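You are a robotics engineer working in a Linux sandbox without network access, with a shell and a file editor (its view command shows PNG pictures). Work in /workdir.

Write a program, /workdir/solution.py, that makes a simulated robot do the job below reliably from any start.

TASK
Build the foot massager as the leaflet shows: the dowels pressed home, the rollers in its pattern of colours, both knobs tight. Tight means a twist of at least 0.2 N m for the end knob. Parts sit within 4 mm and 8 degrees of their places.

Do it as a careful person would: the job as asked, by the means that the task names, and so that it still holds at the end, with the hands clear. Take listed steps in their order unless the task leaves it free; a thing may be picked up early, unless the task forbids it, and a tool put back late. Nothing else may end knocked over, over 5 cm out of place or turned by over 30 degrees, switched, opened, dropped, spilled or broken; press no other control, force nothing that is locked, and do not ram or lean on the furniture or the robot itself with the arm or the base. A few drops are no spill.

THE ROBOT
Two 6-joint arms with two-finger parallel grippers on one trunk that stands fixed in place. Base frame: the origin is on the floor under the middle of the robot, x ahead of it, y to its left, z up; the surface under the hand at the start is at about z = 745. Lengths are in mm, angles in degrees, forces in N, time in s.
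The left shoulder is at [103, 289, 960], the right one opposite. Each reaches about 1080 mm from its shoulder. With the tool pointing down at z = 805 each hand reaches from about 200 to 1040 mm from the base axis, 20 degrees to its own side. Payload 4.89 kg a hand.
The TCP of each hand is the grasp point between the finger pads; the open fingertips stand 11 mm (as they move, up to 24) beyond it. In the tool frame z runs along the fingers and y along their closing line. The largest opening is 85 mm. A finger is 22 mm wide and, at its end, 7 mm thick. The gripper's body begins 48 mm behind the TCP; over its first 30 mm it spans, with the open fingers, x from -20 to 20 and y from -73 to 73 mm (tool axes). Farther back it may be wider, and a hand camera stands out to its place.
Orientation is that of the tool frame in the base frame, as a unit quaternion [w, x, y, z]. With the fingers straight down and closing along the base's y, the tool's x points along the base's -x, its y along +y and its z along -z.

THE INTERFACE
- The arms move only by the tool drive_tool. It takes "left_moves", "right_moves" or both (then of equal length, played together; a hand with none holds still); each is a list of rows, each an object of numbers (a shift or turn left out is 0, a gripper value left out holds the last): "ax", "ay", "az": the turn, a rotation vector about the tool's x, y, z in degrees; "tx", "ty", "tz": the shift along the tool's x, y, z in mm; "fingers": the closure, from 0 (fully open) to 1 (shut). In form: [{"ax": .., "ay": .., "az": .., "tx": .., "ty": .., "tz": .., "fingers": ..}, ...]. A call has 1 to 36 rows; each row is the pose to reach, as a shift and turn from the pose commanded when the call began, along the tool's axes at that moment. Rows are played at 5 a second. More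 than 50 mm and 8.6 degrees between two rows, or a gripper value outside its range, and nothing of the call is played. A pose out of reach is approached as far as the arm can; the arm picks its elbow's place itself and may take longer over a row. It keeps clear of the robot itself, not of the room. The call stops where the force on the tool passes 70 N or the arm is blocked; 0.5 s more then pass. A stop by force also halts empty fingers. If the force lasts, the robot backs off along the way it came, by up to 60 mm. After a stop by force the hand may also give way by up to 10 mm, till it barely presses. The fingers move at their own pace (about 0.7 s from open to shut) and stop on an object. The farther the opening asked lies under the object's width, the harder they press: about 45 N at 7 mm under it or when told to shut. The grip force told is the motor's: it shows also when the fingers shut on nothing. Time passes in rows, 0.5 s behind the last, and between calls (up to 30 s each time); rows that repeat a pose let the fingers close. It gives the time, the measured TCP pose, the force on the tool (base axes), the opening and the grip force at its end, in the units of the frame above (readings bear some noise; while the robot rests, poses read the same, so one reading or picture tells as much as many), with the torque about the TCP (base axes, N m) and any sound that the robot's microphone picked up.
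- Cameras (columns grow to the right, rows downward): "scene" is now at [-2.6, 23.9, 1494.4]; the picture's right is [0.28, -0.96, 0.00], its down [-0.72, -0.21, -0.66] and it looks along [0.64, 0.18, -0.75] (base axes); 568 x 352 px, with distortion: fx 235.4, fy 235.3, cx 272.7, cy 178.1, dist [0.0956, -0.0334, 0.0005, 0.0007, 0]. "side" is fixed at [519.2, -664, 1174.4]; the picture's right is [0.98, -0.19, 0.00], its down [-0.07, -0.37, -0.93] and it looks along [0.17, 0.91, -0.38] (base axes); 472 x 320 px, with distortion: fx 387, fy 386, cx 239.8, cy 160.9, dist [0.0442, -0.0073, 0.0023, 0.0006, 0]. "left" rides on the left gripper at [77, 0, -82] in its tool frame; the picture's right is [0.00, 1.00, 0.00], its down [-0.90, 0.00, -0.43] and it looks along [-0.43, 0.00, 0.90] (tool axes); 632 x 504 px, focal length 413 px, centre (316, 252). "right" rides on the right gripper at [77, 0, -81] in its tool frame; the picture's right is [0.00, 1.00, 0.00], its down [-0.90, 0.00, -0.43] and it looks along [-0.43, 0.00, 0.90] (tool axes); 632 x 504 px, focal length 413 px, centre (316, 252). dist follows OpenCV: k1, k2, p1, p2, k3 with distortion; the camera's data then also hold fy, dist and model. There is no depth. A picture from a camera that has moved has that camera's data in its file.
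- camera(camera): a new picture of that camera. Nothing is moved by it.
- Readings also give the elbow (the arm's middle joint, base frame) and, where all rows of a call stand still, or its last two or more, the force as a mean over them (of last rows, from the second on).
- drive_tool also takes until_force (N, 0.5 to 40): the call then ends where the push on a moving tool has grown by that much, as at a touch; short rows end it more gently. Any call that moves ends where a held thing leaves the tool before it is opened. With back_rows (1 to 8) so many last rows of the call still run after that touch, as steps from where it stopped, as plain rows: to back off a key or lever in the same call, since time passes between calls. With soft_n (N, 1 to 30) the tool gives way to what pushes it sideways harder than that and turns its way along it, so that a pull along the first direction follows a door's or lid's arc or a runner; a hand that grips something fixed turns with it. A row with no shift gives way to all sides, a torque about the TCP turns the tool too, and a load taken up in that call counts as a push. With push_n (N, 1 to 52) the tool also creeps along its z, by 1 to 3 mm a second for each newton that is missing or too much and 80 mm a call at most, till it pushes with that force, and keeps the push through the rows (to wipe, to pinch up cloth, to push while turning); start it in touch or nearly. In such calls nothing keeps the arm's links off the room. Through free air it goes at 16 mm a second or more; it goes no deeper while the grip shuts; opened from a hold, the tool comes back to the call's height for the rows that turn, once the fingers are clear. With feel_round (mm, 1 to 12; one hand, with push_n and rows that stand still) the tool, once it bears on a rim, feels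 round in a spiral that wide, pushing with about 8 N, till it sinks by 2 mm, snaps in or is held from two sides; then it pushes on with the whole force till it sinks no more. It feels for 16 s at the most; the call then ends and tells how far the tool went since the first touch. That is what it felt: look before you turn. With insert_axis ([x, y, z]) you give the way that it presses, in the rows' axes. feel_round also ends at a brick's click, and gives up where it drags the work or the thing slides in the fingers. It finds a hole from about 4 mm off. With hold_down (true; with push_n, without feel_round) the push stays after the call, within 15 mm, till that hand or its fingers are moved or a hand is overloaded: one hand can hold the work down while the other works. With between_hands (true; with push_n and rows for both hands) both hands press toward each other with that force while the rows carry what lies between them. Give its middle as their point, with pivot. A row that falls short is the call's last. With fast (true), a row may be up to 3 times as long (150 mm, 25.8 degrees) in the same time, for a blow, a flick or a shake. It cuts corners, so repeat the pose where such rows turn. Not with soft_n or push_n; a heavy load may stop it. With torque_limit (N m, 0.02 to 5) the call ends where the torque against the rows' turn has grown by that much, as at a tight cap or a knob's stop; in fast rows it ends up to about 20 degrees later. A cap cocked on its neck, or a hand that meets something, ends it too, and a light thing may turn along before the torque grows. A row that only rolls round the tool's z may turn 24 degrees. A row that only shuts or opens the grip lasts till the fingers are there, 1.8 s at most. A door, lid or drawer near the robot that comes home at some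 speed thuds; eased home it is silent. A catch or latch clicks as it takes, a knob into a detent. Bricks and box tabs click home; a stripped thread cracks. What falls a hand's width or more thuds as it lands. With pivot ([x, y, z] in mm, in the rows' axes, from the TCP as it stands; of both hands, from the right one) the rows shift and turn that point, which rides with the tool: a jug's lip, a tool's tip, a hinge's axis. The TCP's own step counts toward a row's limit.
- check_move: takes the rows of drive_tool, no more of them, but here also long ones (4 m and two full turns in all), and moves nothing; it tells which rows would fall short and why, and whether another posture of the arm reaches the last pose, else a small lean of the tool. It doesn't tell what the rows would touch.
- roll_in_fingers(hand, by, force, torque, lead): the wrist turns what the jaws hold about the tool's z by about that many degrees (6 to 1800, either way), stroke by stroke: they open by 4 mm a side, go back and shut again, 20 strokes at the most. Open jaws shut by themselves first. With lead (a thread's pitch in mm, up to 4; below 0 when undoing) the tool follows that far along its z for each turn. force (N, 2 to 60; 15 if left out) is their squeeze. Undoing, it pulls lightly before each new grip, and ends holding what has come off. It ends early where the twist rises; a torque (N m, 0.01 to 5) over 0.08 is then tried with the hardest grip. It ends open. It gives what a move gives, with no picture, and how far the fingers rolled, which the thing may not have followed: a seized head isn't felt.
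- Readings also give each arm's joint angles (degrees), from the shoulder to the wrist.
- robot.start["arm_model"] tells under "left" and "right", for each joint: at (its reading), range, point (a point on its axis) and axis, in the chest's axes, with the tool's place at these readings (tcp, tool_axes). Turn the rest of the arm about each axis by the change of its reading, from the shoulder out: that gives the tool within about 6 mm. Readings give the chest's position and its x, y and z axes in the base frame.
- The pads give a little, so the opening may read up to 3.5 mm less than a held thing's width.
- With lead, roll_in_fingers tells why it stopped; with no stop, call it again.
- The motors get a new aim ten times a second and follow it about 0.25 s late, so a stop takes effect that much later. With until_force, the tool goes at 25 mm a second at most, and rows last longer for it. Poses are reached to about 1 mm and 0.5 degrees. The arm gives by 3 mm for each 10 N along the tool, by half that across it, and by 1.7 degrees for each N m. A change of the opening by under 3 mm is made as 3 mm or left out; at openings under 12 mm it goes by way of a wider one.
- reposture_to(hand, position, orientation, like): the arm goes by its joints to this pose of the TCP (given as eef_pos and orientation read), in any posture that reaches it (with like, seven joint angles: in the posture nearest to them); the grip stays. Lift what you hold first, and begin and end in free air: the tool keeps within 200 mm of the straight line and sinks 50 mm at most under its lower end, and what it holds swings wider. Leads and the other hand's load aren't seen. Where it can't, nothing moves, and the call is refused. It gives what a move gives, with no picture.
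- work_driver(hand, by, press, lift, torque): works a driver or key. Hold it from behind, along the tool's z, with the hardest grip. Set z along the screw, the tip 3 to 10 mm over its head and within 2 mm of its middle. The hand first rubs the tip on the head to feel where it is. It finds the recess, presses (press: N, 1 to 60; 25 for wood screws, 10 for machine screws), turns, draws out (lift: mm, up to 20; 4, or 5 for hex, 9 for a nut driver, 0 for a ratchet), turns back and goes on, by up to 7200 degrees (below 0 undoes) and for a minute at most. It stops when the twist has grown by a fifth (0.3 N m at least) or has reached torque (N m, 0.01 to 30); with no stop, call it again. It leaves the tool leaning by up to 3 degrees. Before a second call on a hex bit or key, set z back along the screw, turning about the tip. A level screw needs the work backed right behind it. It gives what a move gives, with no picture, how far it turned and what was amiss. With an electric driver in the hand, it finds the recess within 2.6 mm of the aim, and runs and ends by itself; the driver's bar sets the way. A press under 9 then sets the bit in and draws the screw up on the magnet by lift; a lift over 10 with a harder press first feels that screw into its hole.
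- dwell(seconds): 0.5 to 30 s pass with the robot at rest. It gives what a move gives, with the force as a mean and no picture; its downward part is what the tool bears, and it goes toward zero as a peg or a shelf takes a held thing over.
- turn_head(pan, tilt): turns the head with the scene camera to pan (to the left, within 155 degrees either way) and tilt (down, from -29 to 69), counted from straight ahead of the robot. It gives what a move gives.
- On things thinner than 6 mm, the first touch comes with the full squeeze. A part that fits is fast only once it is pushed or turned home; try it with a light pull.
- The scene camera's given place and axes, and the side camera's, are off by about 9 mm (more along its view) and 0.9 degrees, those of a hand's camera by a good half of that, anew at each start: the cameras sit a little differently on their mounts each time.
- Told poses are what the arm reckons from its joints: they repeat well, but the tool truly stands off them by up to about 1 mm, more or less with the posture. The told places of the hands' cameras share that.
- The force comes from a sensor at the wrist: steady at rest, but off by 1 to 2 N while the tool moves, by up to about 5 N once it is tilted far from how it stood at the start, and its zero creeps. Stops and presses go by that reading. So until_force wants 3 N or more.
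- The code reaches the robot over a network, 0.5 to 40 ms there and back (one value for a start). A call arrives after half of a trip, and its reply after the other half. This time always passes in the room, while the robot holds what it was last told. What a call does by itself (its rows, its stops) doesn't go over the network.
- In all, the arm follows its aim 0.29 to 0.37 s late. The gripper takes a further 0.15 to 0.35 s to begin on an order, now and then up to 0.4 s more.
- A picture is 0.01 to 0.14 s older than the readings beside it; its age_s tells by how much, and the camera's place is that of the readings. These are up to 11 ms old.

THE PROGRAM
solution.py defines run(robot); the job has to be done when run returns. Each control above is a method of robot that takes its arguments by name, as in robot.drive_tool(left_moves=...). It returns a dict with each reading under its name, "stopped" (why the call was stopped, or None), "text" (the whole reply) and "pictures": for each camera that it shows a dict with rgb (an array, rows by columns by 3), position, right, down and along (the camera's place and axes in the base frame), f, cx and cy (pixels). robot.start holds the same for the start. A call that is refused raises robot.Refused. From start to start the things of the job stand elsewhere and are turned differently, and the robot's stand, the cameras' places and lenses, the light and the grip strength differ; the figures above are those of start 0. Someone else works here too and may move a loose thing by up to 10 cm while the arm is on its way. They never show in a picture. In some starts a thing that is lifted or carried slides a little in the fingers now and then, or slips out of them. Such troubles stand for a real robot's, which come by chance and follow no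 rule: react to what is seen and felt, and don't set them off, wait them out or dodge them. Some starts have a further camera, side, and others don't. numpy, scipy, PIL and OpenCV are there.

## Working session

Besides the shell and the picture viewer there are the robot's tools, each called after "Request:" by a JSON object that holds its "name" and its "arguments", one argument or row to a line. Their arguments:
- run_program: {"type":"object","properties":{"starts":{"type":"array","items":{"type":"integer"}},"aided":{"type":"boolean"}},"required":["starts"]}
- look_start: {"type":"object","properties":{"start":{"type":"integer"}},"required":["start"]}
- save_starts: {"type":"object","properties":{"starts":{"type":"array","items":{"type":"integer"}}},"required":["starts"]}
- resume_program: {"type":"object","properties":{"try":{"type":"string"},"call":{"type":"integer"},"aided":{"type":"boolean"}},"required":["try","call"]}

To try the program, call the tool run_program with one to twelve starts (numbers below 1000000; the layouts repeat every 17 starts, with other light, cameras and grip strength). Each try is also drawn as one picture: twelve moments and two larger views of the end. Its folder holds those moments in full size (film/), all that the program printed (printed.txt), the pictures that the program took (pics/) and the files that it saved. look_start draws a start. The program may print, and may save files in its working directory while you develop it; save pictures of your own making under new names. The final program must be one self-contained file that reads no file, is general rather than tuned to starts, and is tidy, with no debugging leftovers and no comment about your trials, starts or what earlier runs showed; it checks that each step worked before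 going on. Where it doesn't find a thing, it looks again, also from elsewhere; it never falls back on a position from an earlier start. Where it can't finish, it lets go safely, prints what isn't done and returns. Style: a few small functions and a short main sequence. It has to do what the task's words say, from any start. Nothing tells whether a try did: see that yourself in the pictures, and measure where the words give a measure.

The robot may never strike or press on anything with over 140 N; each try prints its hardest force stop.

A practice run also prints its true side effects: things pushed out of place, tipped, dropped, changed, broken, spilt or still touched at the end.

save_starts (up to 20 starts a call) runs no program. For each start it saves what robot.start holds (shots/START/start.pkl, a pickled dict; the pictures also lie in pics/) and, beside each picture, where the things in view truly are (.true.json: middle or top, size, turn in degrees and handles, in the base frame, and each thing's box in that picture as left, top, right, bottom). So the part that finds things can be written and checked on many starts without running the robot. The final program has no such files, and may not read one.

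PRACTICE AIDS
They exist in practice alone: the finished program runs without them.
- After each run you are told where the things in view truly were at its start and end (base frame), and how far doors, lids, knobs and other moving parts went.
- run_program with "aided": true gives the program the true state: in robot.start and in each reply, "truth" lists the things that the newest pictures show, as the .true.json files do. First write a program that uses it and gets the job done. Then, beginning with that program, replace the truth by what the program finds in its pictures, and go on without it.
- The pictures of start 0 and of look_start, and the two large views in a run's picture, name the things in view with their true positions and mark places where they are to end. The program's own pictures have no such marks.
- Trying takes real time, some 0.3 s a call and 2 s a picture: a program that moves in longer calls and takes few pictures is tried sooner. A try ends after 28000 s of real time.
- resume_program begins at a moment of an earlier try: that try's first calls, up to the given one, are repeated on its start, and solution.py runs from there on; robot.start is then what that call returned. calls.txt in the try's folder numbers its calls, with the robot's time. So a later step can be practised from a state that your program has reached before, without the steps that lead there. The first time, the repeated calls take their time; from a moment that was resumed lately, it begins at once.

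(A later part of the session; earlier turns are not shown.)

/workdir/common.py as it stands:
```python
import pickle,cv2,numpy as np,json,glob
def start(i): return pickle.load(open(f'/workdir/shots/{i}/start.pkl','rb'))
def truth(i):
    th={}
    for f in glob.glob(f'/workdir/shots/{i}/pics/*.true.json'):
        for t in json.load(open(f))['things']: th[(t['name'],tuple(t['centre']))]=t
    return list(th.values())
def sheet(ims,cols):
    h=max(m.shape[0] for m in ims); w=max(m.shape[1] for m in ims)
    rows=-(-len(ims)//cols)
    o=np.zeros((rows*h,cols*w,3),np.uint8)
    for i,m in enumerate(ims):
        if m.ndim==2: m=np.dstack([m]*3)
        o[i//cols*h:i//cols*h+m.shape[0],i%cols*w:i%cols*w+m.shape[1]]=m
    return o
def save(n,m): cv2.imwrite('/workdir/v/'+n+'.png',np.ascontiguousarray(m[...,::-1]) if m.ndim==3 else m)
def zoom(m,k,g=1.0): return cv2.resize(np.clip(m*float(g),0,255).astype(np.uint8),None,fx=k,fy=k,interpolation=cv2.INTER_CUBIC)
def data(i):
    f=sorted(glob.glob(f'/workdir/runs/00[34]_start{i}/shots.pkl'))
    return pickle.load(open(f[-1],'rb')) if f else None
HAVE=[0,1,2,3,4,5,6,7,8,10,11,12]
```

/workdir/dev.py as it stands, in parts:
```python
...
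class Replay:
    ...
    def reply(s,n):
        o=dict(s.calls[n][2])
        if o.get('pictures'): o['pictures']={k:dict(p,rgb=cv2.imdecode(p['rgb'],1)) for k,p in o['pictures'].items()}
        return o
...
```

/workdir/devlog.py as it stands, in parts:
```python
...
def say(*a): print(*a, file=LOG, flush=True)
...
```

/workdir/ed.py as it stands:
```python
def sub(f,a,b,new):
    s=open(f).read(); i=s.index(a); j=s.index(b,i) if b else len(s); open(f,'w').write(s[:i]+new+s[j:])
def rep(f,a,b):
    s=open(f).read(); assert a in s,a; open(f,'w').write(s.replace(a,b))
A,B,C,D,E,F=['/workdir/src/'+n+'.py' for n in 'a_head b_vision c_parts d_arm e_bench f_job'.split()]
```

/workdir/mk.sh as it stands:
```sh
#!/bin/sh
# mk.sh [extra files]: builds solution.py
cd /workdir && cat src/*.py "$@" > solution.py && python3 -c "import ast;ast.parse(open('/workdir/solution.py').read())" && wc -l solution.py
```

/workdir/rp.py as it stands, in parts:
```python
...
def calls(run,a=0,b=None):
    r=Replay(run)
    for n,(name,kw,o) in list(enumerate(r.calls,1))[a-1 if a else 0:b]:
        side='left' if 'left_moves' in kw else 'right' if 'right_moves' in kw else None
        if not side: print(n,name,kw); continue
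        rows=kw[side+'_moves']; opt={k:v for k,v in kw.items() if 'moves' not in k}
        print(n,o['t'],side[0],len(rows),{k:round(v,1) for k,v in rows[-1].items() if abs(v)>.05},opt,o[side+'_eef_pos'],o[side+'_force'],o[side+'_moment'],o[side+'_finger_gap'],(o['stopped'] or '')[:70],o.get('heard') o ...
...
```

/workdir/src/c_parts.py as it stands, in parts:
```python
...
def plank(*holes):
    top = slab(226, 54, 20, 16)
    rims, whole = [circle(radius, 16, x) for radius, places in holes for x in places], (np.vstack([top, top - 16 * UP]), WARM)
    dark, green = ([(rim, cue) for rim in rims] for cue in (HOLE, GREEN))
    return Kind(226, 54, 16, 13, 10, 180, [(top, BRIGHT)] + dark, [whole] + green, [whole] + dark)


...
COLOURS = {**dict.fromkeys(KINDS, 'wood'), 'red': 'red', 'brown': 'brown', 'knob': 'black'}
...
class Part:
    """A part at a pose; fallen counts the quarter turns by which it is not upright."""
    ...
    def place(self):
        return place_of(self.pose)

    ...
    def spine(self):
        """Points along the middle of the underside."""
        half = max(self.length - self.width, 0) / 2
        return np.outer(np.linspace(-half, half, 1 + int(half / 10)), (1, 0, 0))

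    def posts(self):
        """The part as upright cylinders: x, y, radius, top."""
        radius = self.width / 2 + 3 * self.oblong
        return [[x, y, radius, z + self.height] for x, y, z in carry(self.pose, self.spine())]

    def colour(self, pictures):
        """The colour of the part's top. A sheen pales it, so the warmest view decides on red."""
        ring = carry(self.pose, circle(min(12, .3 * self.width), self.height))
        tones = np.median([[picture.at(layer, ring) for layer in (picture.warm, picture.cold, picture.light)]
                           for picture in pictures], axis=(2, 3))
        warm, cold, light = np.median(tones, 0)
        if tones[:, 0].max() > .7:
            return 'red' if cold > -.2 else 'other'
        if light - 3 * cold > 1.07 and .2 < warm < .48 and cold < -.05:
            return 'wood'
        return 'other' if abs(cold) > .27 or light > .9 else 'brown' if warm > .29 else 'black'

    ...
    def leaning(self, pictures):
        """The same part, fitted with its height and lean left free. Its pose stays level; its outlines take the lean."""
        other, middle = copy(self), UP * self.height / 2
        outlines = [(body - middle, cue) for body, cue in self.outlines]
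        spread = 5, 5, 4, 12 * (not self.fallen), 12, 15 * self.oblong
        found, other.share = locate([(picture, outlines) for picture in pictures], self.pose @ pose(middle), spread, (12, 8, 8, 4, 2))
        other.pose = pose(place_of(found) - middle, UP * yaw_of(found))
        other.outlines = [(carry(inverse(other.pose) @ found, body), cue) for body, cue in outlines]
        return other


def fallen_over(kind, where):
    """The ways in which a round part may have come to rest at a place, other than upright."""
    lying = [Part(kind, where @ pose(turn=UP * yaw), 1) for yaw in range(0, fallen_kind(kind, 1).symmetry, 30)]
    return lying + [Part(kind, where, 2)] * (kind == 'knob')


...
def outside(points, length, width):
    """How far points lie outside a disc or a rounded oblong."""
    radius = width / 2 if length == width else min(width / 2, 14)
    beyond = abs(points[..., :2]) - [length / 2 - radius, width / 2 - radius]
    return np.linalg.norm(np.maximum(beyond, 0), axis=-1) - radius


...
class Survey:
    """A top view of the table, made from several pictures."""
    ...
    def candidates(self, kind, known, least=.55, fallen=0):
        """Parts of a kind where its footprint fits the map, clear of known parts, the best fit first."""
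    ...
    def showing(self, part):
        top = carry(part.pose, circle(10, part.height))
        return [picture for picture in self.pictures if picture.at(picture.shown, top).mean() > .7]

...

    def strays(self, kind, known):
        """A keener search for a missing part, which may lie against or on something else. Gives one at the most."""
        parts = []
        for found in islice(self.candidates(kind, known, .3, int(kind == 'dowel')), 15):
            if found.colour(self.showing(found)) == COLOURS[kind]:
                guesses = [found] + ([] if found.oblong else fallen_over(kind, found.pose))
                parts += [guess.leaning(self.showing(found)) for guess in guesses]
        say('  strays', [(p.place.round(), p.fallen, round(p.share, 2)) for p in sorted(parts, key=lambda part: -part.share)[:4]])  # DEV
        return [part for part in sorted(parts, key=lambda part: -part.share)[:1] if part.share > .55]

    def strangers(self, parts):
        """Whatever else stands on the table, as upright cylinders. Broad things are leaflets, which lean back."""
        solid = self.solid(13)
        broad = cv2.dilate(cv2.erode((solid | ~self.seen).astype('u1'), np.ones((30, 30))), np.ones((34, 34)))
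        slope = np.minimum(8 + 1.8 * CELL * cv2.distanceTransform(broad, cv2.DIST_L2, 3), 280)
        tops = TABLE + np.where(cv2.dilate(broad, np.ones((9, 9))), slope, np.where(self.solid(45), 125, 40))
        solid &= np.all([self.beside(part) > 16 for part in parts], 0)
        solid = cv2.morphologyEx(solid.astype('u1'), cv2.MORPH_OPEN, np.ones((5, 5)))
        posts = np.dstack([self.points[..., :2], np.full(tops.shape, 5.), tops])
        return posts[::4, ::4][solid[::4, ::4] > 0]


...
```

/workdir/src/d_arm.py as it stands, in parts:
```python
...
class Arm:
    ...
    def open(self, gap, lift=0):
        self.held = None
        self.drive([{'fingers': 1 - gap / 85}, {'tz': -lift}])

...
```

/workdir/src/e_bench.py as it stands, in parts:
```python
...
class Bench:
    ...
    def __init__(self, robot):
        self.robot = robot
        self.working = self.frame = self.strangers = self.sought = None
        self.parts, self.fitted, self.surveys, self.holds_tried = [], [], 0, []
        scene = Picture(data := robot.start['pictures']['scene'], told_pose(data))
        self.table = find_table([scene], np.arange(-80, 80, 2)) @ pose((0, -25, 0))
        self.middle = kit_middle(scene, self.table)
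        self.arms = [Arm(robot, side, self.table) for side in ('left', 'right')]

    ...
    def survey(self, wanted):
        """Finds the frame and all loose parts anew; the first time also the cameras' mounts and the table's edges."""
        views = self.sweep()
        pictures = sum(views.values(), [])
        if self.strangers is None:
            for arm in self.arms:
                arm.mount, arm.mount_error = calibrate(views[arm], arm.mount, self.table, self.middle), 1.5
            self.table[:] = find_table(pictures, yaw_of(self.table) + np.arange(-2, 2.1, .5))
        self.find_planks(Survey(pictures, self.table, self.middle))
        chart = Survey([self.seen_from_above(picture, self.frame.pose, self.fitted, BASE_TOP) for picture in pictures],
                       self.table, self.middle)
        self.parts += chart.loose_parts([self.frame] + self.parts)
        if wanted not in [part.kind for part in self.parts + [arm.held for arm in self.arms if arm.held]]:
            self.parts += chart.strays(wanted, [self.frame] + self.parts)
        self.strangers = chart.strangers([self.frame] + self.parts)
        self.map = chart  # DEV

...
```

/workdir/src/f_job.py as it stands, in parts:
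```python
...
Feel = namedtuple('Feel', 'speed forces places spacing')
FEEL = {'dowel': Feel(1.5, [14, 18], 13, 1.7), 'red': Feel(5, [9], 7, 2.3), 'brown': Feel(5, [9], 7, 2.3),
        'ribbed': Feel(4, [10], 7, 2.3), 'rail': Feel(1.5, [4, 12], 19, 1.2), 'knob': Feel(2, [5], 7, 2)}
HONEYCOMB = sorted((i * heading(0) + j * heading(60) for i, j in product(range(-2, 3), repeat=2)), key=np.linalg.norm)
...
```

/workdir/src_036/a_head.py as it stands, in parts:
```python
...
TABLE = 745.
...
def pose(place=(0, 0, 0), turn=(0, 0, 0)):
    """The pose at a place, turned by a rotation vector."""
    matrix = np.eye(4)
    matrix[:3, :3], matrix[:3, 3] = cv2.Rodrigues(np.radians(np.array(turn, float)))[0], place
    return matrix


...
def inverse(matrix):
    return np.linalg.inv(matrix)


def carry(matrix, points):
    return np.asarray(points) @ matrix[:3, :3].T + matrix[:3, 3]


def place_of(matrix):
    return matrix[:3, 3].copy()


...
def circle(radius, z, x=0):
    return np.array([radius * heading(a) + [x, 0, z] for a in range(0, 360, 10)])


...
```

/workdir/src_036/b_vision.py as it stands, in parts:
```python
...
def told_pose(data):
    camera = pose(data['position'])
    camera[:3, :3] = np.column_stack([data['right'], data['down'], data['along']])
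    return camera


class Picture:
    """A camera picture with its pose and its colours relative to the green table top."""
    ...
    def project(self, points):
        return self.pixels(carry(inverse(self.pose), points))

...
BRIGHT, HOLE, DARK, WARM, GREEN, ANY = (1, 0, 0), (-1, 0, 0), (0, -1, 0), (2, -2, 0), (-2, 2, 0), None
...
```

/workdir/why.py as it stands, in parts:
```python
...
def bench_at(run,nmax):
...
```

View /workdir/v/a.png

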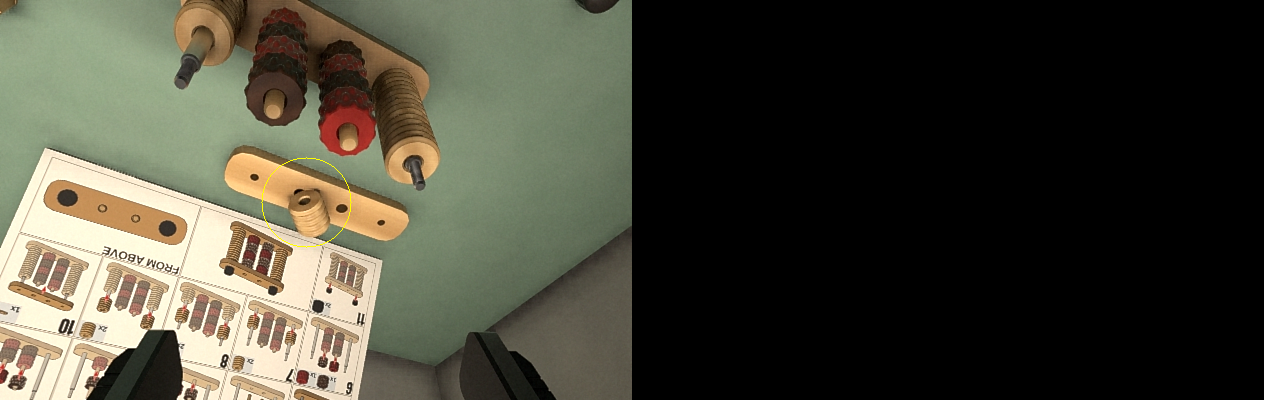

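```bash
cd /workdir && cat > t70.py <<'E'
# t70.py RUN,N,x,y ...: best view of a place among the pictures before call N
from dev import *
ims=[]
for a in sys.argv[1:]:
    run,N,x,y=a.split(','); r=Replay(run); P=np.array([float(x),float(y),765]); best=[]; N=min(int(N),len(r.calls))
    for n in range(N-1,max(N-45,0),-1):
        if r.calls[n][0]=='camera' and r.calls[n][1]['camera']!='scene':
            d=list(r.reply(n)['pictures'].values())[0]; p=Picture(d,told_pose(d)); u=p.project(P)
            best.append((np.linalg.norm(u-(316,170)),n,u,d['rgb']))
    _,n,u,rgb=min(best,key=lambda b:b[0]); im=zoom(rgb,1,1.3); cv2.circle(im,tuple(u.astype(int)),45,(255,255,0),1)
    x0=int(np.clip(u[0]-160,0,312)); y0=int(np.clip(u[1]-130,0,244)); ims.append(im[y0:y0+260,x0:x0+320]); print(run,n+1)
save('a',sheet(ims,min(len(ims),4)))
E
python3 t70.py 038_start45,34,751,136 038_start45,70,751,136 038_start45,34,848,290 035_start45,34,751,136
```

```text
038_start45 28
038_start45 49
038_start45 26
035_start45 28
```

View /workdir/v/a.png

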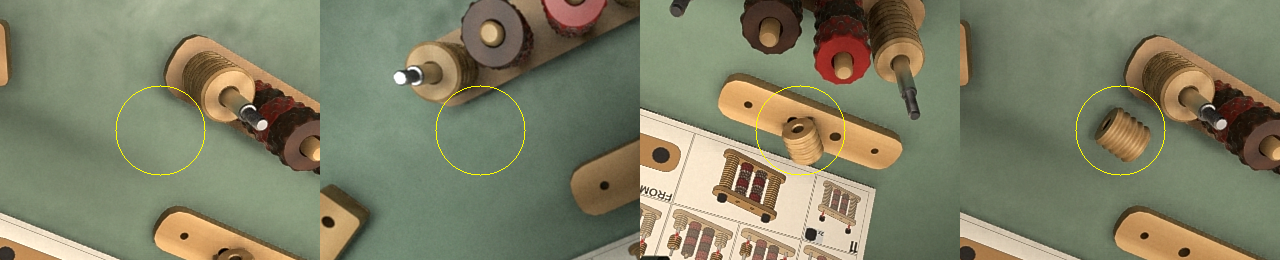

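```bash
cd /workdir && cat > e10.py <<'E'
from ed import *
sub(C,'    def strays','    def strangers','''    def strays(self, kind, known):
        """A keener search for a missing part, which may lie against or on something else. Gives one at the most."""
        places = list(islice(self.candidates(kind, known, .3, int(kind == 'dowel')), 15))
        if kind not in ('dowel', 'rail'):
            places += [Part(kind, plank.pose @ pose(point + (0, y, plank.height))) for plank in known
                       if plank.kind in ('rail', 'stand') for point in plank.spine() for y in (-15, 0, 15)]
        parts = [guess.leaning(self.showing(place)) for place in places
                 if self.showing(place) and place.colour(self.showing(place)) == COLOURS[kind]
                 for guess in [place] + ([] if place.oblong else fallen_over(kind, place.pose))]
        parts.sort(key=lambda part: -part.share)
        say('  strays', [(p.place.round(), p.fallen, round(float(p.share), 2)) for p in parts[:6]])  # DEV
        return [part for part in parts[:1] if part.share > .55]

''')
rep(C,"outlines = [(body - middle, cue) for body, cue in self.outlines]","outlines = [(body - middle, ANY) for body, _ in self.outlines]")
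E
python3 e10.py; for n in 184 212 250; do python3 t69.py 038_start45 $n ribbed | cut -c1-330; done;  python3 t69.py 033_start41 111 ribbed | cut -c1-330;  python3 t69.py 038_start45 184 ribbed >/dev/null
```

```text
  strays [(array([849., 290., 761.]), 1, 0.76), (array([848., 290., 761.]), 1, 0.75), (array([848., 289., 761.]), 1, 0.74), (array([847., 289., 762.]), 1, 0.73), (array([848., 290., 761.]), 1, 0.68), (array([848., 292., 758.]), 0, 0.55)]
7.10428524017334
154 [(0, 180, 54, 0, 'left', 0), (0, 180, 56, 0, 'left', 0), (1, 90, 49, 0, 'left', 0), (1, 90, 54, 0, 'left', 0), (1, 180, 48, 0, 'left', 0), (2, 0, 39, -13, 'left', 0), (2, 0, 39, 0, 'left', 0), (2, 0, 39, 13, 'left', 0)] 1.161177396774292
  strays [(array([848., 290., 762.]), 1, 0.68), (array([849., 291., 757.]), 1, 0.61), (array([849., 289., 761.]), 1, 0.58), (array([848., 291., 759.]), 1, 0.58), (array([851., 292., 755.]), 1, 0.55), (array([848., 292., 758.]), 0, 0.55)]
7.306344270706177
154 [(0, 180, 54, 0, 'left', 0), (0, 180, 56, 0, 'left', 0), (1, 90, 49, 0, 'left', 0), (1, 90, 54, 0, 'left', 0), (1, 180, 48, 0, 'left', 0), (2, 0, 39, -13, 'left', 0), (2, 0, 39, 0, 'left', 0), (2, 0, 39, 13, 'left', 0)] 1.1206231117248535
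  strays [(array([849., 290., 760.]), 1, 0.71), (array([849., 290., 760.]), 1, 0.7), (array([849., 290., 760.]), 1, 0.68), (array([849., 291., 757.]), 1, 0.62), (array([850., 291., 757.]), 1, 0.62), (array([848., 292., 757.]), 0, 0.53)]
6.9816954135894775
155 [(0, 180, 54, 0, 'left', 0), (0, 180, 56, 0, 'left', 0), (1, 90, 49, 0, 'left', 0), (1, 90, 54, 0, 'left', 0), (1, 180, 48, 0, 'left', 0), (2, 0, 39, -13, 'left', 0), (2, 0, 39, 0, 'left', 0), (2, 0, 39, 13, 'left', 0)] 1.3059921264648438
  strays [(array([1005.,  210.,  752.]), 1, 0.74), (array([1004.,  210.,  751.]), 1, 0.71), (array([1003.,  205.,  751.]), 1, 0.59), (array([1003.,  205.,  751.]), 1, 0.58), (array([1007.,  209.,  745.]), 1, 0.58), (array([1009.,  208.,  745.]), 0, 0.51)]
8.621220350265503
11 [(18, 0, 39, -13, 'left', -21), (22, 180, 48, 0, 'left', -28), (26, 0, 39, 0, 'left', -21), (29, 180, 48, 0, 'left', -21), (34, 180, 54, 0, 'left', -28), (35, 180, 54, 0, 'left', -35), (39, 180, 48, 0, 'left', -35), (39, 180, 54, 0, 'left', 28)] 0.7483439445495605
```

```bash
cd /workdir && cat > t71.py <<'E'
# false positives of strays() with everything known
from why import *
for a in sys.argv[1:]:
    run,n=a.split(',')
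    g,r,b=bench_at(run,int(n))
    import dev; from dev import Survey,Part
    chart=Survey(b.map.pictures,b.table,b.middle); known=[Part('frame',b.frame.pose)]+[Part(p.kind,p.pose,p.fallen) for p in b.parts]
    out=[]
    dev.say=lambda *a: out.append(a[1][:1])
    for kind in 'ribbed red brown knob dowel rail'.split(): chart.strays(kind,known)
    print(run,[(o[0][0].astype(int).tolist(),o[0][2]) if o else None for o in out],flush=True)
E
(python3 t71.py 031_start41,33 031_start44,33 031_start45,33 031_start47,33 028_start39,33 > /tmp/a.txt &  python3 t71.py 031_start48,33 031_start52,33 028_start40,33 028_start42,33 028_start49,33 > /tmp/b.txt; wait); cat /tmp/a.txt /tmp/b.txt
```

```text
031_start41 [([894, 187, 744], 0.44), None, None, ([640, -475, 744], 0.67), ([1075, -118, 745], 0.33), ([1044, -12, 751], 0.37)]
031_start44 [([852, -106, 760], 0.44), None, None, ([803, -321, 743], 0.64), ([978, 125, 747], 0.58), ([1002, 12, 745], 0.39)]
031_start45 [([831, 215, 752], 0.47), None, None, ([752, -219, 741], 0.53), ([976, 13, 748], 0.58), ([936, 117, 749], 0.37)]
031_start47 [([846, 299, 747], 0.42), None, None, ([619, -424, 744], 0.59), ([981, 182, 741], 0.58), ([999, 68, 752], 0.31)]
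028_start39 [([767, 34, 765], 0.4), None, ([601, -452, 742], 0.74), ([600, -459, 746], 0.61), ([1028, -55, 750], 0.7), ([991, 52, 749], 0.32)]
031_start48 [([811, -55, 763], 0.47), None, None, ([754, -321, 740], 0.51), ([974, -91, 744], 0.29), ([949, 16, 752], 0.41)]
031_start52 [([904, -337, 751], 0.52), None, None, ([415, -721, 743], 0.57), ([920, -613, 752], 0.34), ([780, -630, 749], 0.42)]
028_start40 [([911, 4, 766], 0.41), None, None, ([854, -270, 741], 0.51), ([1081, -24, 748], 0.36), ([1038, 81, 754], 0.33)]
028_start42 [([981, -89, 743], 0.48), None, None, ([802, -318, 746], 0.55), None, ([991, 1, 753], 0.43)]
028_start49 [([877, -123, 771], 0.4), None, None, ([589, -475, 745], 0.65), ([975, 136, 749], 0.45), ([994, 19, 755], 0.32)]
```

```bash
cd /workdir && python3 t70.py 028_start39,33,601,-452 028_start39,33,1028,-55 031_start41,33,640,-475 031_start44,33,803,-321
```

```text
028_start39 16
028_start39 24
031_start41 17
031_start44 27
```

View /workdir/v/a.png

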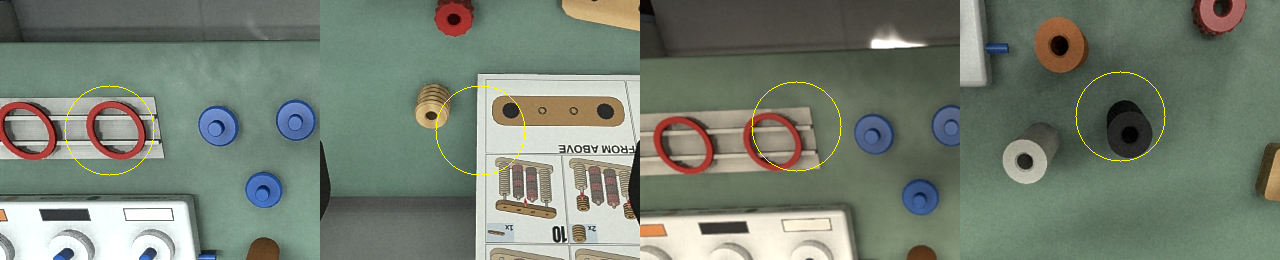

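```bash
cd /workdir && cat > e11.py <<'E'
from ed import *
rep(C,"def strays(self, kind, known):","def strays(self, kind, known, fixtures):")
rep(C,'''        parts.sort(key=lambda part: -part.share)
''','''        parts = sorted((part for part in parts if part.covered_by(fixtures) < .45), key=lambda part: -part.share)
''')
rep(C,'''    def colour(self''','''    def covered_by(self, posts):
        """What share of the part's ground is taken by posts that stand 10 mm apart."""
        ground = outside(carry(inverse(self.pose), posts[:, :3]), self.length, self.width) < 0
        return 100 * ground.sum() / (self.length * self.width)

    def colour(self''')
rep(E,"chart.strays(wanted, [self.frame] + self.parts)","chart.strays(wanted, [self.frame] + self.parts, self.fixtures)")
rep(E,"        self.map = chart  # DEV","        if not len(self.fixtures):\n            self.fixtures = self.strangers\n        self.map = chart  # DEV")
rep(E,"        scene = Picture","        self.fixtures = np.zeros((0, 4))                # the strangers that were there from the beginning\n        scene = Picture")
rep(F,"'red': Feel(5, [9], 7, 2.3), 'brown': Feel(5, [9], 7, 2.3),\n        'ribbed': Feel(4, [10], 7, 2.3)","'red': Feel(5, [9], 13, 2.3), 'brown': Feel(5, [9], 13, 2.3),\n        'ribbed': Feel(4, [10], 13, 2.3)")
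E
python3 e11.py; sed -i 's/chart.strays(kind,known)/chart.strays(kind,known,b.strangers)/' t71.py; sed -i 's/chart.strays(kind,known)/chart.strays(kind,known,getattr(b,"fixtures",np.zeros((0,4))))/' t69.py
(python3 t71.py 031_start41,33 031_start44,33 028_start39,33 > /tmp/a.txt &  python3 t71.py 031_start47,33 031_start52,33 028_start49,33 > /tmp/b.txt; wait); cat /tmp/a.txt /tmp/b.txt
cat > drop.py <<'E'

# ---- dev: lets parts fall on purpose
CHANCE = {'dowel': .4, 'rail': .5, 'knob': .3, 'red': .12, 'brown': .12, 'ribbed': .2}
plain_drive, plain_pick = Arm.drive, pick
DUE = {}
def pick(bench, arm, part, tool):
    plain_pick(bench, arm, part, tool)
    rng = DUE.setdefault('rng', np.random.default_rng(int(abs(bench.robot.start['right_eef_pos'][0] * 1000 + bench.robot.start['pictures']['left']['rgb'].sum()))))
    DUE['rows'] = int(rng.integers(2, 16)) if rng.random() < CHANCE[part.kind] and not part.fallen else None
def drive(self, rows, **options):
    if self.held and DUE.get('rows') and not options and self.tool[2, 3] > TABLE + 200:
        if DUE['rows'] >= len(rows):
            DUE['rows'] = max(DUE['rows'] - len(rows), 1)
        else:
            k, DUE['rows'] = DUE['rows'], None
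            rows = [dict(row) for row in rows[:k + 3]]
            rows[k - 1]['fingers'] = 1 - (self.gap + 10) / 85
            plain_drive(self, rows)
            say('  DROPPED', self.held.kind, place_of(self.tool))
            return plain_drive(self, [{}, {}, {'fingers': 1.}, {}])
    plain_drive(self, rows, **options)
Arm.drive = drive
E
./mk.sh drop.py devlog.py
```

```text
031_start41 [([894, 187, 744], 0.44), None, None, None, None, None]
031_start44 [([852, -106, 760], 0.44), None, None, None, None, None]
028_start39 [([767, 34, 765], 0.4), None, None, None, None, None]
031_start47 [([846, 299, 747], 0.42), None, None, None, None, None]
031_start52 [([904, -337, 751], 0.52), None, None, None, None, None]
028_start49 [([877, -123, 771], 0.4), None, None, None, ([975, 136, 749], 0.45), None]
1370 solution.py
```

Request:
{"name": "run_program", "arguments": {
  "starts": [100,101,102,103]
}}

```text
start 100: the program ran to its end; ended at 1334 s after 811 calls; force stops 0; side effects: none; picture: runs/039_start100/film.png
truly, at the start (base frame, mm): massager frame middle [746.0, 152.0, 827.0], turned 107.0 degrees; ribbed roller middle [617.0, 63.0, 765.0], turned 157.0 degrees; ribbed roller middle [643.0, 200.0, 765.0], turned -95.0 degrees; ribbed roller middle [578.0, -111.0, 765.0], turned -120.0 degrees; brown studded roller middle [624.0, 306.0, 760.0], turned -178.0 degrees; red studded roller middle [581.0, 389.0, 760.0], turned 139.0 degrees; brown studded roller middle [669.0, -10.0, 760.0], turned -50.0 degrees; red studded roller middle [740.0, -64.0, 760.0], turned 156.0 degrees; red studded roller middle [563.0, 222.0, 760.0], turned -172.0 degrees; brown studded roller middle [802.0, -198.0, 760.0], turned -87.0 degrees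; red studded roller middle [857.0, 31.0, 760.0], turned 2.0 degrees; brown studded roller middle [729.0, 401.0, 760.0], turned -116.0 degrees; ribbed roller middle [735.0, 478.0, 765.0], turned 128.0 degrees; ribbed roller middle [558.0, -3.0, 765.0], turned 111.0 degrees; ribbed roller middle [893.0, -227.0, 765.0], turned 34.0 degrees; side rail middle [922.0, 164.0, 753.0], turned -90.0 degrees
truly, at the end (base frame, mm): massager frame middle [745.0, 155.0, 827.0], turned 107.0 degrees; ribbed roller middle [769.0, 78.0, 781.0], turned 117.0 degrees; ribbed roller middle [721.0, 233.0, 781.0], turned -106.0 degrees; ribbed roller middle [769.0, 78.0, 821.0], turned -134.0 degrees; brown studded roller middle [753.0, 129.0, 806.0], turned 157.0 degrees; red studded roller middle [753.0, 130.0, 836.0], turned 84.0 degrees; brown studded roller middle [737.0, 181.0, 776.0], turned -37.0 degrees; red studded roller middle [737.0, 180.0, 806.0], turned 163.0 degrees; red studded roller middle [752.0, 129.0, 776.0], turned 171.0 degrees; brown studded roller middle [737.0, 180.0, 836.0], turned -11.0 degrees; red studded roller middle [737.0, 181.0, 866.0], turned -25.0 degrees; brown studded roller middle [753.0, 130.0, 866.0], turned 35.0 degrees; ribbed roller middle [721.0, 232.0, 861.0], turned -4.0 degrees; ribbed roller middle [722.0, 233.0, 821.0], turned 89.0 degrees; ribbed roller middle [769.0, 78.0, 861.0], turned 112.0 degrees; side rail middle [677.0, 128.0, 753.0], turned -68.0 degrees
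Setback: a brown part slipped out of the fingers
Setback: a rail part slipped out of the fingers
Setback: no rail part could be reached
Setback: no rail part could be reached
Setback: no rail part could be reached
Setback: no rail part could be reached
Setback: no rail part could be reached
Setback: no rail part could be reached
Setback: no rail part could be reached
Setback: no rail part could be reached
Setback: no rail part could be reached
Not done: rail, knob, knob

start 101: the program ran to its end; ended at 961 s after 678 calls; force stops 0; side effects: none; picture: runs/039_start101/film.png
truly, at the start (base frame, mm): massager frame middle [510.0, 108.0, 827.0], turned -94.0 degrees; ribbed roller middle [498.0, 345.0, 765.0], turned -91.0 degrees; ribbed roller middle [682.0, 397.0, 765.0], turned 122.0 degrees; ribbed roller middle [388.0, -80.0, 765.0], turned -173.0 degrees; brown studded roller middle [407.0, 36.0, 760.0], turned -35.0 degrees; red studded roller middle [576.0, 316.0, 760.0], turned 154.0 degrees; brown studded roller middle [402.0, -179.0, 760.0], turned 179.0 degrees; red studded roller middle [687.0, -192.0, 760.0], turned 9.0 degrees; red studded roller middle [728.0, 216.0, 760.0], turned 92.0 degrees; brown studded roller middle [476.0, -143.0, 760.0], turned -178.0 degrees; red studded roller middle [393.0, 221.0, 760.0], turned -110.0 degrees; brown studded roller middle [404.0, 309.0, 760.0], turned -135.0 degrees; ribbed roller middle [594.0, 209.0, 765.0], turned -137.0 degrees; ribbed roller middle [489.0, -52.0, 765.0], turned 8.0 degrees; ribbed roller middle [548.0, -158.0, 765.0], turned -48.0 degrees; side rail middle [665.0, 195.0, 753.0], turned -90.0 degrees
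truly, at the end (base frame, mm): massager frame middle [511.0, 108.0, 827.0], turned -94.0 degrees; ribbed roller middle [498.0, 345.0, 765.0], turned -91.0 degrees; ribbed roller middle [682.0, 397.0, 765.0], turned 122.0 degrees; ribbed roller middle [388.0, -80.0, 765.0], turned -173.0 degrees; brown studded roller middle [407.0, 36.0, 760.0], turned -35.0 degrees; red studded roller middle [576.0, 316.0, 760.0], turned 154.0 degrees; brown studded roller middle [402.0, -179.0, 760.0], turned 179.0 degrees; red studded roller middle [687.0, -192.0, 760.0], turned 9.0 degrees; red studded roller middle [728.0, 216.0, 760.0], turned 92.0 degrees; brown studded roller middle [476.0, -143.0, 760.0], turned -178.0 degrees; red studded roller middle [393.0, 221.0, 760.0], turned -110.0 degrees; brown studded roller middle [404.0, 309.0, 760.0], turned -135.0 degrees; ribbed roller middle [594.0, 209.0, 765.0], turned -137.0 degrees; ribbed roller middle [489.0, -52.0, 765.0], turned 8.0 degrees; ribbed roller middle [548.0, -158.0, 765.0], turned -48.0 degrees; side rail middle [665.0, 195.0, 753.0], turned -90.0 degrees
Setback: a dowel part slipped out of the fingers
Setback: a dowel part would not go on
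Setback: a dowel part would not go on
Setback: a dowel part would not go on
Setback: a dowel part would not go on
Setback: the dowel did not meet the frame
Setback: the dowel did not meet the frame
Setback: the dowel did not meet the frame
Setback: the dowel did not meet the frame
Setback: the dowel did not meet the frame
Not done: dowel, dowel, brown, red, red, brown, brown, red, red, brown, ribbed, ribbed, ribbed, ribbed, ribbed, ribbed, rail, knob, knob

start 102: the program ran to its end; ended at 683 s after 460 calls; force stops 0; side effects: none; picture: runs/039_start102/film.png
truly, at the start (base frame, mm): massager frame middle [680.0, 165.0, 827.0], turned -90.0 degrees; ribbed roller middle [554.0, 96.0, 765.0], turned -57.0 degrees; ribbed roller middle [883.0, 184.0, 765.0], turned -158.0 degrees; ribbed roller middle [618.0, -5.0, 765.0], turned -3.0 degrees; brown studded roller middle [608.0, 498.0, 760.0], turned -134.0 degrees; red studded roller middle [513.0, 244.0, 760.0], turned 142.0 degrees; brown studded roller middle [592.0, -176.0, 760.0], turned 179.0 degrees; red studded roller middle [895.0, -115.0, 760.0], turned 80.0 degrees; red studded roller middle [588.0, 334.0, 760.0], turned 95.0 degrees; brown studded roller middle [639.0, -114.0, 760.0], turned 4.0 degrees; red studded roller middle [552.0, -93.0, 760.0], turned -72.0 degrees; brown studded roller middle [788.0, 448.0, 760.0], turned -118.0 degrees; ribbed roller middle [675.0, 421.0, 765.0], turned -11.0 degrees; ribbed roller middle [705.0, -34.0, 765.0], turned -117.0 degrees; ribbed roller middle [751.0, 176.0, 765.0], turned -105.0 degrees; side rail middle [815.0, 245.0, 753.0], turned -90.0 degrees
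truly, at the end (base frame, mm): massager frame middle [680.0, 165.0, 827.0], turned -90.0 degrees; ribbed roller middle [554.0, 96.0, 765.0], turned -57.0 degrees; ribbed roller middle [883.0, 184.0, 765.0], turned -158.0 degrees; ribbed roller middle [618.0, -5.0, 765.0], turned -3.0 degrees; brown studded roller middle [608.0, 498.0, 760.0], turned -134.0 degrees; red studded roller middle [513.0, 244.0, 760.0], turned 142.0 degrees; brown studded roller middle [592.0, -176.0, 760.0], turned 179.0 degrees; red studded roller middle [895.0, -115.0, 760.0], turned 80.0 degrees; red studded roller middle [588.0, 334.0, 760.0], turned 95.0 degrees; brown studded roller middle [639.0, -114.0, 760.0], turned 4.0 degrees; red studded roller middle [552.0, -93.0, 760.0], turned -72.0 degrees; brown studded roller middle [788.0, 448.0, 760.0], turned -118.0 degrees; ribbed roller middle [675.0, 421.0, 765.0], turned -11.0 degrees; ribbed roller middle [705.0, -34.0, 765.0], turned -117.0 degrees; ribbed roller middle [751.0, 176.0, 765.0], turned -105.0 degrees; side rail middle [815.0, 245.0, 753.0], turned -90.0 degrees
Setback: a dowel part slipped out of the fingers
Setback: no dowel part was found
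Setback: no dowel part could be reached
Setback: no dowel part could be reached
Setback: no dowel part could be reached
Setback: no dowel part could be reached
Setback: no dowel part could be reached
Setback: no dowel part could be reached
Setback: no dowel part could be reached
Setback: no dowel part could be reached
Setback: no dowel part could be reached
Not done: dowel, brown, red, red, brown, brown, red, red, brown, ribbed, ribbed, ribbed, ribbed, ribbed, ribbed, rail, knob, knob

start 103: the program ran to its end; ended at 1733 s after 987 calls; force stops 0; side effects: none; picture: runs/039_start103/film.png
truly, at the start (base frame, mm): massager frame middle [673.0, -333.0, 827.0], turned -135.0 degrees; ribbed roller middle [501.0, -399.0, 765.0], turned 156.0 degrees; ribbed roller middle [991.0, -174.0, 765.0], turned -24.0 degrees; ribbed roller middle [748.0, -352.0, 765.0], turned 35.0 degrees; brown studded roller middle [908.0, -102.0, 760.0], turned 21.0 degrees; red studded roller middle [753.0, -174.0, 760.0], turned -93.0 degrees; brown studded roller middle [573.0, -239.0, 760.0], turned -79.0 degrees; red studded roller middle [552.0, -500.0, 760.0], turned 59.0 degrees; red studded roller middle [822.0, -297.0, 760.0], turned -31.0 degrees; brown studded roller middle [382.0, -511.0, 760.0], turned -164.0 degrees; red studded roller middle [351.0, -594.0, 760.0], turned -101.0 degrees; brown studded roller middle [658.0, -224.0, 760.0], turned 32.0 degrees; ribbed roller middle [904.0, -208.0, 765.0], turned 129.0 degrees; ribbed roller middle [395.0, -431.0, 765.0], turned -30.0 degrees; ribbed roller middle [489.0, -617.0, 765.0], turned -35.0 degrees; side rail middle [911.0, -345.0, 753.0], turned -140.0 degrees
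truly, at the end (base frame, mm): massager frame middle [675.0, -334.0, 827.0], turned -135.0 degrees; ribbed roller middle [732.0, -277.0, 781.0], turned 172.0 degrees; ribbed roller middle [617.0, -391.0, 821.0], turned -29.0 degrees; ribbed roller middle [618.0, -391.0, 781.0], turned -52.0 degrees; brown studded roller middle [656.0, -354.0, 866.0], turned 20.0 degrees; red studded roller middle [694.0, -315.0, 866.0], turned -44.0 degrees; brown studded roller middle [656.0, -353.0, 806.0], turned -72.0 degrees; red studded roller middle [694.0, -316.0, 806.0], turned 68.0 degrees; red studded roller middle [656.0, -353.0, 776.0], turned -47.0 degrees; brown studded roller middle [694.0, -315.0, 836.0], turned -91.0 degrees; red studded roller middle [656.0, -353.0, 836.0], turned -40.0 degrees; brown studded roller middle [694.0, -315.0, 776.0], turned 33.0 degrees; ribbed roller middle [617.0, -392.0, 861.0], turned 175.0 degrees; ribbed roller middle [732.0, -277.0, 821.0], turned -2.0 degrees; ribbed roller middle [732.0, -277.0, 861.0], turned 170.0 degrees; side rail middle [674.0, -334.0, 891.0], turned -135.0 degrees
Setback: a dowel part slipped out of the fingers
Setback: no dowel part was found
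Setback: a red part slipped out of the fingers
Setback: a ribbed part slipped out of the fingers
Setback: a ribbed part slipped out of the fingers
Setback: a ribbed part slipped out of the fingers
Setback: a ribbed part slipped out of the fingers
Setback: a ribbed part slipped out of the fingers
Setback: a ribbed part slipped out of the fingers
Setback: a rail part slipped out of the fingers
Setback: a rail part slipped out of the fingers
```

```bash
cd /workdir
for s in 101 102 103; do echo == $s; grep -vE "planks|calib|frame " runs/039_start$s/log.txt | cut -c1-170 | awk '/DROPPED dowel/{f=1} f' | head -26; done
```

```text
== 101
  DROPPED dowel [ 530.7  152.3 1080.9]
SETBACK 36 a dowel part slipped out of the fingers
  survey {'rail': 1, 'stand': 1, 'dowel': 1, 'ribbed': 6, 'red': 4, 'brown': 4, 'knob': 2}
  on 0.26 [-0.5  0.1 -0.3 -0.3 -0.3 -0. ]
 cost 17.0
 pick dowel 0 [ 635.54 -118.41  749.  ] left [-38.  -0.]
  seen 0.79 [ 0.72 -0.43  0.  ]
  gap 11.9 [ 0.3 -0.8 -0.5 -0.1 -0.1 -0.1]
  grip dowel 0.88 [ 0.  -0.1  0.  -0.1  0.2 -0. ]
 put [-49.  -0.] at [511.65 134.49 752.1 ]
  gauge 11.5 [-0.3  0.   0.1]
  grip dowel 0.91 [ -0.1  -0.2 -11.5  -0.1  -0.6  -0. ]
  try True [ 0.3  0.2  9.  -0.2 -0.2  0. ] z 16.1 [0.1 0.8 0.1]
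  grip dowel 0.9 [ -0.1  -0.2 -11.5  -0.1  -0.1  -0. ]
  try True [ 2.2 -0.6  9.2 -0.2 -0.5  0. ] z 16.3 [-0.2  0.3 -0.2]
  grip dowel 0.88 [ -0.1  -0.3 -11.5  -0.1   0.4  -0. ]
  try True [ 0.8  0.1  9.1 -0.1  0.1  0. ] z 16.2 [-0.4  0.2 -0.5]
  grip dowel 0.89 [ -0.1  -0.2 -11.5  -0.1   0.4  -0. ]
  try True [ 0.9 -1.4  9.1 -0.6 -0.2  0. ] z 16.2 [-0.6  0.   0.9]
  grip dowel 0.87 [ -0.1  -0.2 -11.5  -0.1   0.5  -0. ]
  try True [-0.3 -0.6  9.2 -0.3  0.3  0. ] z 16.3 [-0.1  0.6  0.6]
  grip dowel 0.84 [ -0.1  -0.2 -11.5  -0.1   1.6  -0. ]
  try True [ 0.9 -0.3  9.  -0.1 -0.   0. ] z 16.1 [-0.1  0.5  0.3]
  grip dowel 0.89 [ -0.1  -0.2 -11.5  -0.1   0.9  -0. ]
  try True [ 1.  -0.2  9.1 -0.1 -0.1  0. ] z 16.2 [-0.7  0.6  0.5]
  grip dowel 0.9 [ -0.1  -0.2 -11.5  -0.1   1.2  -0. ]
== 102
  DROPPED dowel [ 662.4  176.5 1079.9]
SETBACK 38 a dowel part slipped out of the fingers
  survey {'rail': 1, 'stand': 1, 'dowel': 1, 'red': 4, 'ribbed': 6, 'brown': 4, 'knob': 2}
  on 0.18 [-0.   0.3 -0.3  0.1 -0.4  0. ]
 cost 25.0
 pick dowel 0 [810.98 -74.74 749.  ] right [17. -0.]
  seen 0.77 [1.08 0.22 0.  ]
  gap 12.0 [ 0.5 -0.1  0.3 -0.  -0.1 -0. ]
  grip dowel 0.89 [ 0.  0.  0. -0.  0.  0.]
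 put [45. -0.] at [678.74 191.74 752.33]
  gauge -0.3 [-1.  -0.2 12.9]
  grip dowel 0.79 [-0.  -0.1  0.3  0.1 -0.2 -0. ]
  try True [ 1.6  0.1  3.5  0.4 -0.3 -0.4] z 10.8 [-0.1  0.  11.6]
   ! 89 144 drive_tool snap 
  try False [ 1.6 -0.1 -0.8 -0.  -0.4  0.1] z 6.5 [ 1.   0.7 14.7]
  on 1.0 [-0.4  0.1 -2.2  0.1  0.4  0. ]
  touch [ 0.21 -0.25 -0.45] [0.4 1.  1.5]
  press [ 0.91 -0.15 -0.45] [0.7 0.5 5.6] 
  press [ 0.41  0.25 -0.65] [ 0.7  1.1 10.1] 
  press [ 0.31 -0.25 -0.65] [ 0.9  0.2 14.7] 
  press [ 0.01  0.05 -0.75] [ 0.2 -0.1 20.8] 
  press [ 0.41 -0.25 -0.85] [ 0.8  0.3 24.6] 
  press [ 0.51 -0.15 -0.85] [ 0.5  0.4 30.6] 
  press [ 0.01 -0.25 -0.85] [ 1.1  0.6 34.7] 
  press [ 0.21  0.15 -0.95] [ 0.6 -0.3 40.1] 
  press [ 0.71 -0.15 -0.95] [ 0.4  0.1 44. ] 
== 103
  DROPPED dowel [ 684.2 -417.  1080.1]
SETBACK 35 a dowel part slipped out of the fingers
  survey {'rail': 1, 'stand': 1, 'dowel': 1, 'brown': 4, 'ribbed': 6, 'red': 4, 'knob': 2}
  on 0.29 [-0.2  0.4 -0.1  0.4 -0.  -0. ]
 cost 19.0
 pick dowel 0 [ 585.62 -616.38  749.  ] right [-30.   7.]
  seen 0.81 [0.36 0.6  0.  ]
  gap 12.0 [-0.8  0.7 -0.4  0.   0.2 -0.1]
  grip dowel 0.93 [-0.   0.2  0.  -0.1 -0.3  0. ]
 put [0. 7.] at [ 691.68 -314.15  752.34]
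  gauge -0.2 [-0.5  0.4  1.1]
  grip dowel 0.88 [-0.   0.1  0.2 -0.2 -0.1  0. ]
  try True [ 1.2 -0.3  2.3 -0.3 -0.2  0.2] z 9.6 [-0.8 -0.1 10.2]
  try False [ 1.1 -0.  -0.7  0.1 -0.2 -0.3] z 6.6 [-0.4 -0.8 15. ]
   ! 87 136 drive_tool snap 
  on 0.87 [-0.3  0.1 -1.1  0.3  0.3 -0. ]
  touch [0.41 0.57 0.16] [-0.3 -0.1  1.2]
  press [ 0.81 -0.13 -0.04] [-0.8 -0.1  6.7] thudsnap
  press [ 0.61  0.37 -0.04] [ 0.   0.4 10.9] thudsnap
  press [-0.19 -0.03 -0.34] [-0.4 -0.3 15.1] thudsnap
  press [-0.19 -0.43 -0.44] [-0.4  0.1 20.5] thudsnap
  press [ 1.11 -0.13 -0.94] [-0.5 -0.1 23.3] thudsnap
  press [ 0.01  0.07 -1.04] [ 0.2 -0.2 29. ] thudsnap
  press [ 0.01 -0.23 -1.14] [-0.2 -0.4 33.1] thudsnap
  press [ 1.31  0.37 -1.24] [-0.5 -0.4 38.9] thudsnap
  press [ 0.31 -0.03 -1.24] [-0.2 -0.8 43.2] thudsnap
```

```bash
cd /workdir && grep -E "strays|relay|SETBACK|cost" runs/039_start102/log.txt | cut -c1-200 | head -12; echo; grep -vE "planks|calib|frame |press|pinch" runs/039_start103/log.txt | cut -c1-170 | awk '/no dowel/{f=1} f' | head -24; python3 - <<'E'
import re
print([l[:60] for l in open('/workdir/runs/039_start101/log.txt') if 'gauge' in l or 'SETBACK' in l])
E
```

```text
 cost 18.0
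SETBACK 38 a dowel part slipped out of the fingers
 cost 25.0
SETBACK 123 no dowel part was found
  strays [(array([563., 222., 745.]), 1, 0.64)]
 cost inf
 relay 0 12.0 0 2.355486823684658 inf
SETBACK 151 no dowel part could be reached
  strays [(array([562., 223., 745.]), 1, 0.61)]
 cost inf
 relay 0 12.0 0 4.312349974799533 inf
SETBACK 189 no dowel part could be reached

SETBACK 119 no dowel part was found
  strays [(array([ 683., -421.,  744.]), 1, 0.62), (array([ 704., -353.,  746.]), 1, 0.45)]
  survey {'rail': 1, 'stand': 1, 'brown': 4, 'ribbed': 6, 'red': 4, 'knob': 2, 'dowel': 1}
  on 0.28 [ 0.2  0.4  0.1  0.4 -0.4  0. ]
 cost 58.0
 pick dowel 1 [ 683.01 -421.35  744.38] right [-109.   50.]
  seen 0.58 [ 0.51 -0.5   0.  ]
  gap 11.6 [ 0.4  0.3 -0.4  0.3 -0.1 -0.1]
  grip dowel 0.96 [ 0.   0.   0.  -0.5  1.  -0. ]
 put [-45. -40.] at [ 653.39 -352.14  751.61]
  gauge 2.3 [ 2.5 -1.2  0.6]
  grip dowel 0.96 [-0.  -0.  -2.3 -0.7  1.   0. ]
  try True [ 1.3  0.8  3.8  0.1 -0.7 -0. ] z 10.4 [ 0.7 -1.7 11.6]
   ! 167 260 drive_tool snap 
  try False [ 0.7  0.7 -1.3  0.1 -0.5 -0.2] z 5.3 [ 1.1 -1.5 16.1]
  on 0.72 [-0.2  0.3 -0.6 -0.5  0.3 -0. ]
  touch [ 0.21  0.34 -0.57] [-0.4  0.2  1.7]
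STEP brown [27.  0. 16.] call 201 t 308.4
 cost 28.0
 pick brown 0 [ 657.35 -224.49  745.  ] right [ 0. -0.]
  seen 0.64 [ 0.38 -0.    0.  ]
  gap 38.7 [ 0.3 -0.4  0.1 -0.  -0.2 -0. ]
  grip brown 0.71 [ 0.4  0.  -0.5  0.   0.3 -0. ]
 put [ 0. -0.] at [ 691.47 -314.35  831.64]
['SETBACK 36 a dowel part slipped out of the fingers\n', '  gauge 11.5 [-0.3  0.   0.1]\n', 'SETBACK 156 a dowel part would not go on\n', '  gauge 11.5 [-0.6  0.1  0. ]\n', 'SETBACK 266 a dowel part would not go on\n', '  gauge 11.1 [-0.9  0.2  0.9]\n', 'SETBACK 382 a dowel part would not go on\n', '  gauge 10.4 [-0.4  0.   0.7]\n', 'SETBACK 496 a dowel part would not go on\n', 'SETBACK 531 the dowel did not meet the frame\n', 'SETBACK 565 the dowel did not meet the frame\n', 'SETBACK 599 the dowel did not meet the frame\n', 'SETBACK 634 the dowel did not meet the frame\n', 'SETBACK 668 the dowel did not meet the frame\n']
```

```bash
cd /workdir && python3 t70.py 039_start101,66,511,134 039_start101,678,511,134 039_start102,151,563,222 039_start100,811,677,128
```

```text
039_start101 65
039_start101 664
039_start102 143
039_start100 801
```

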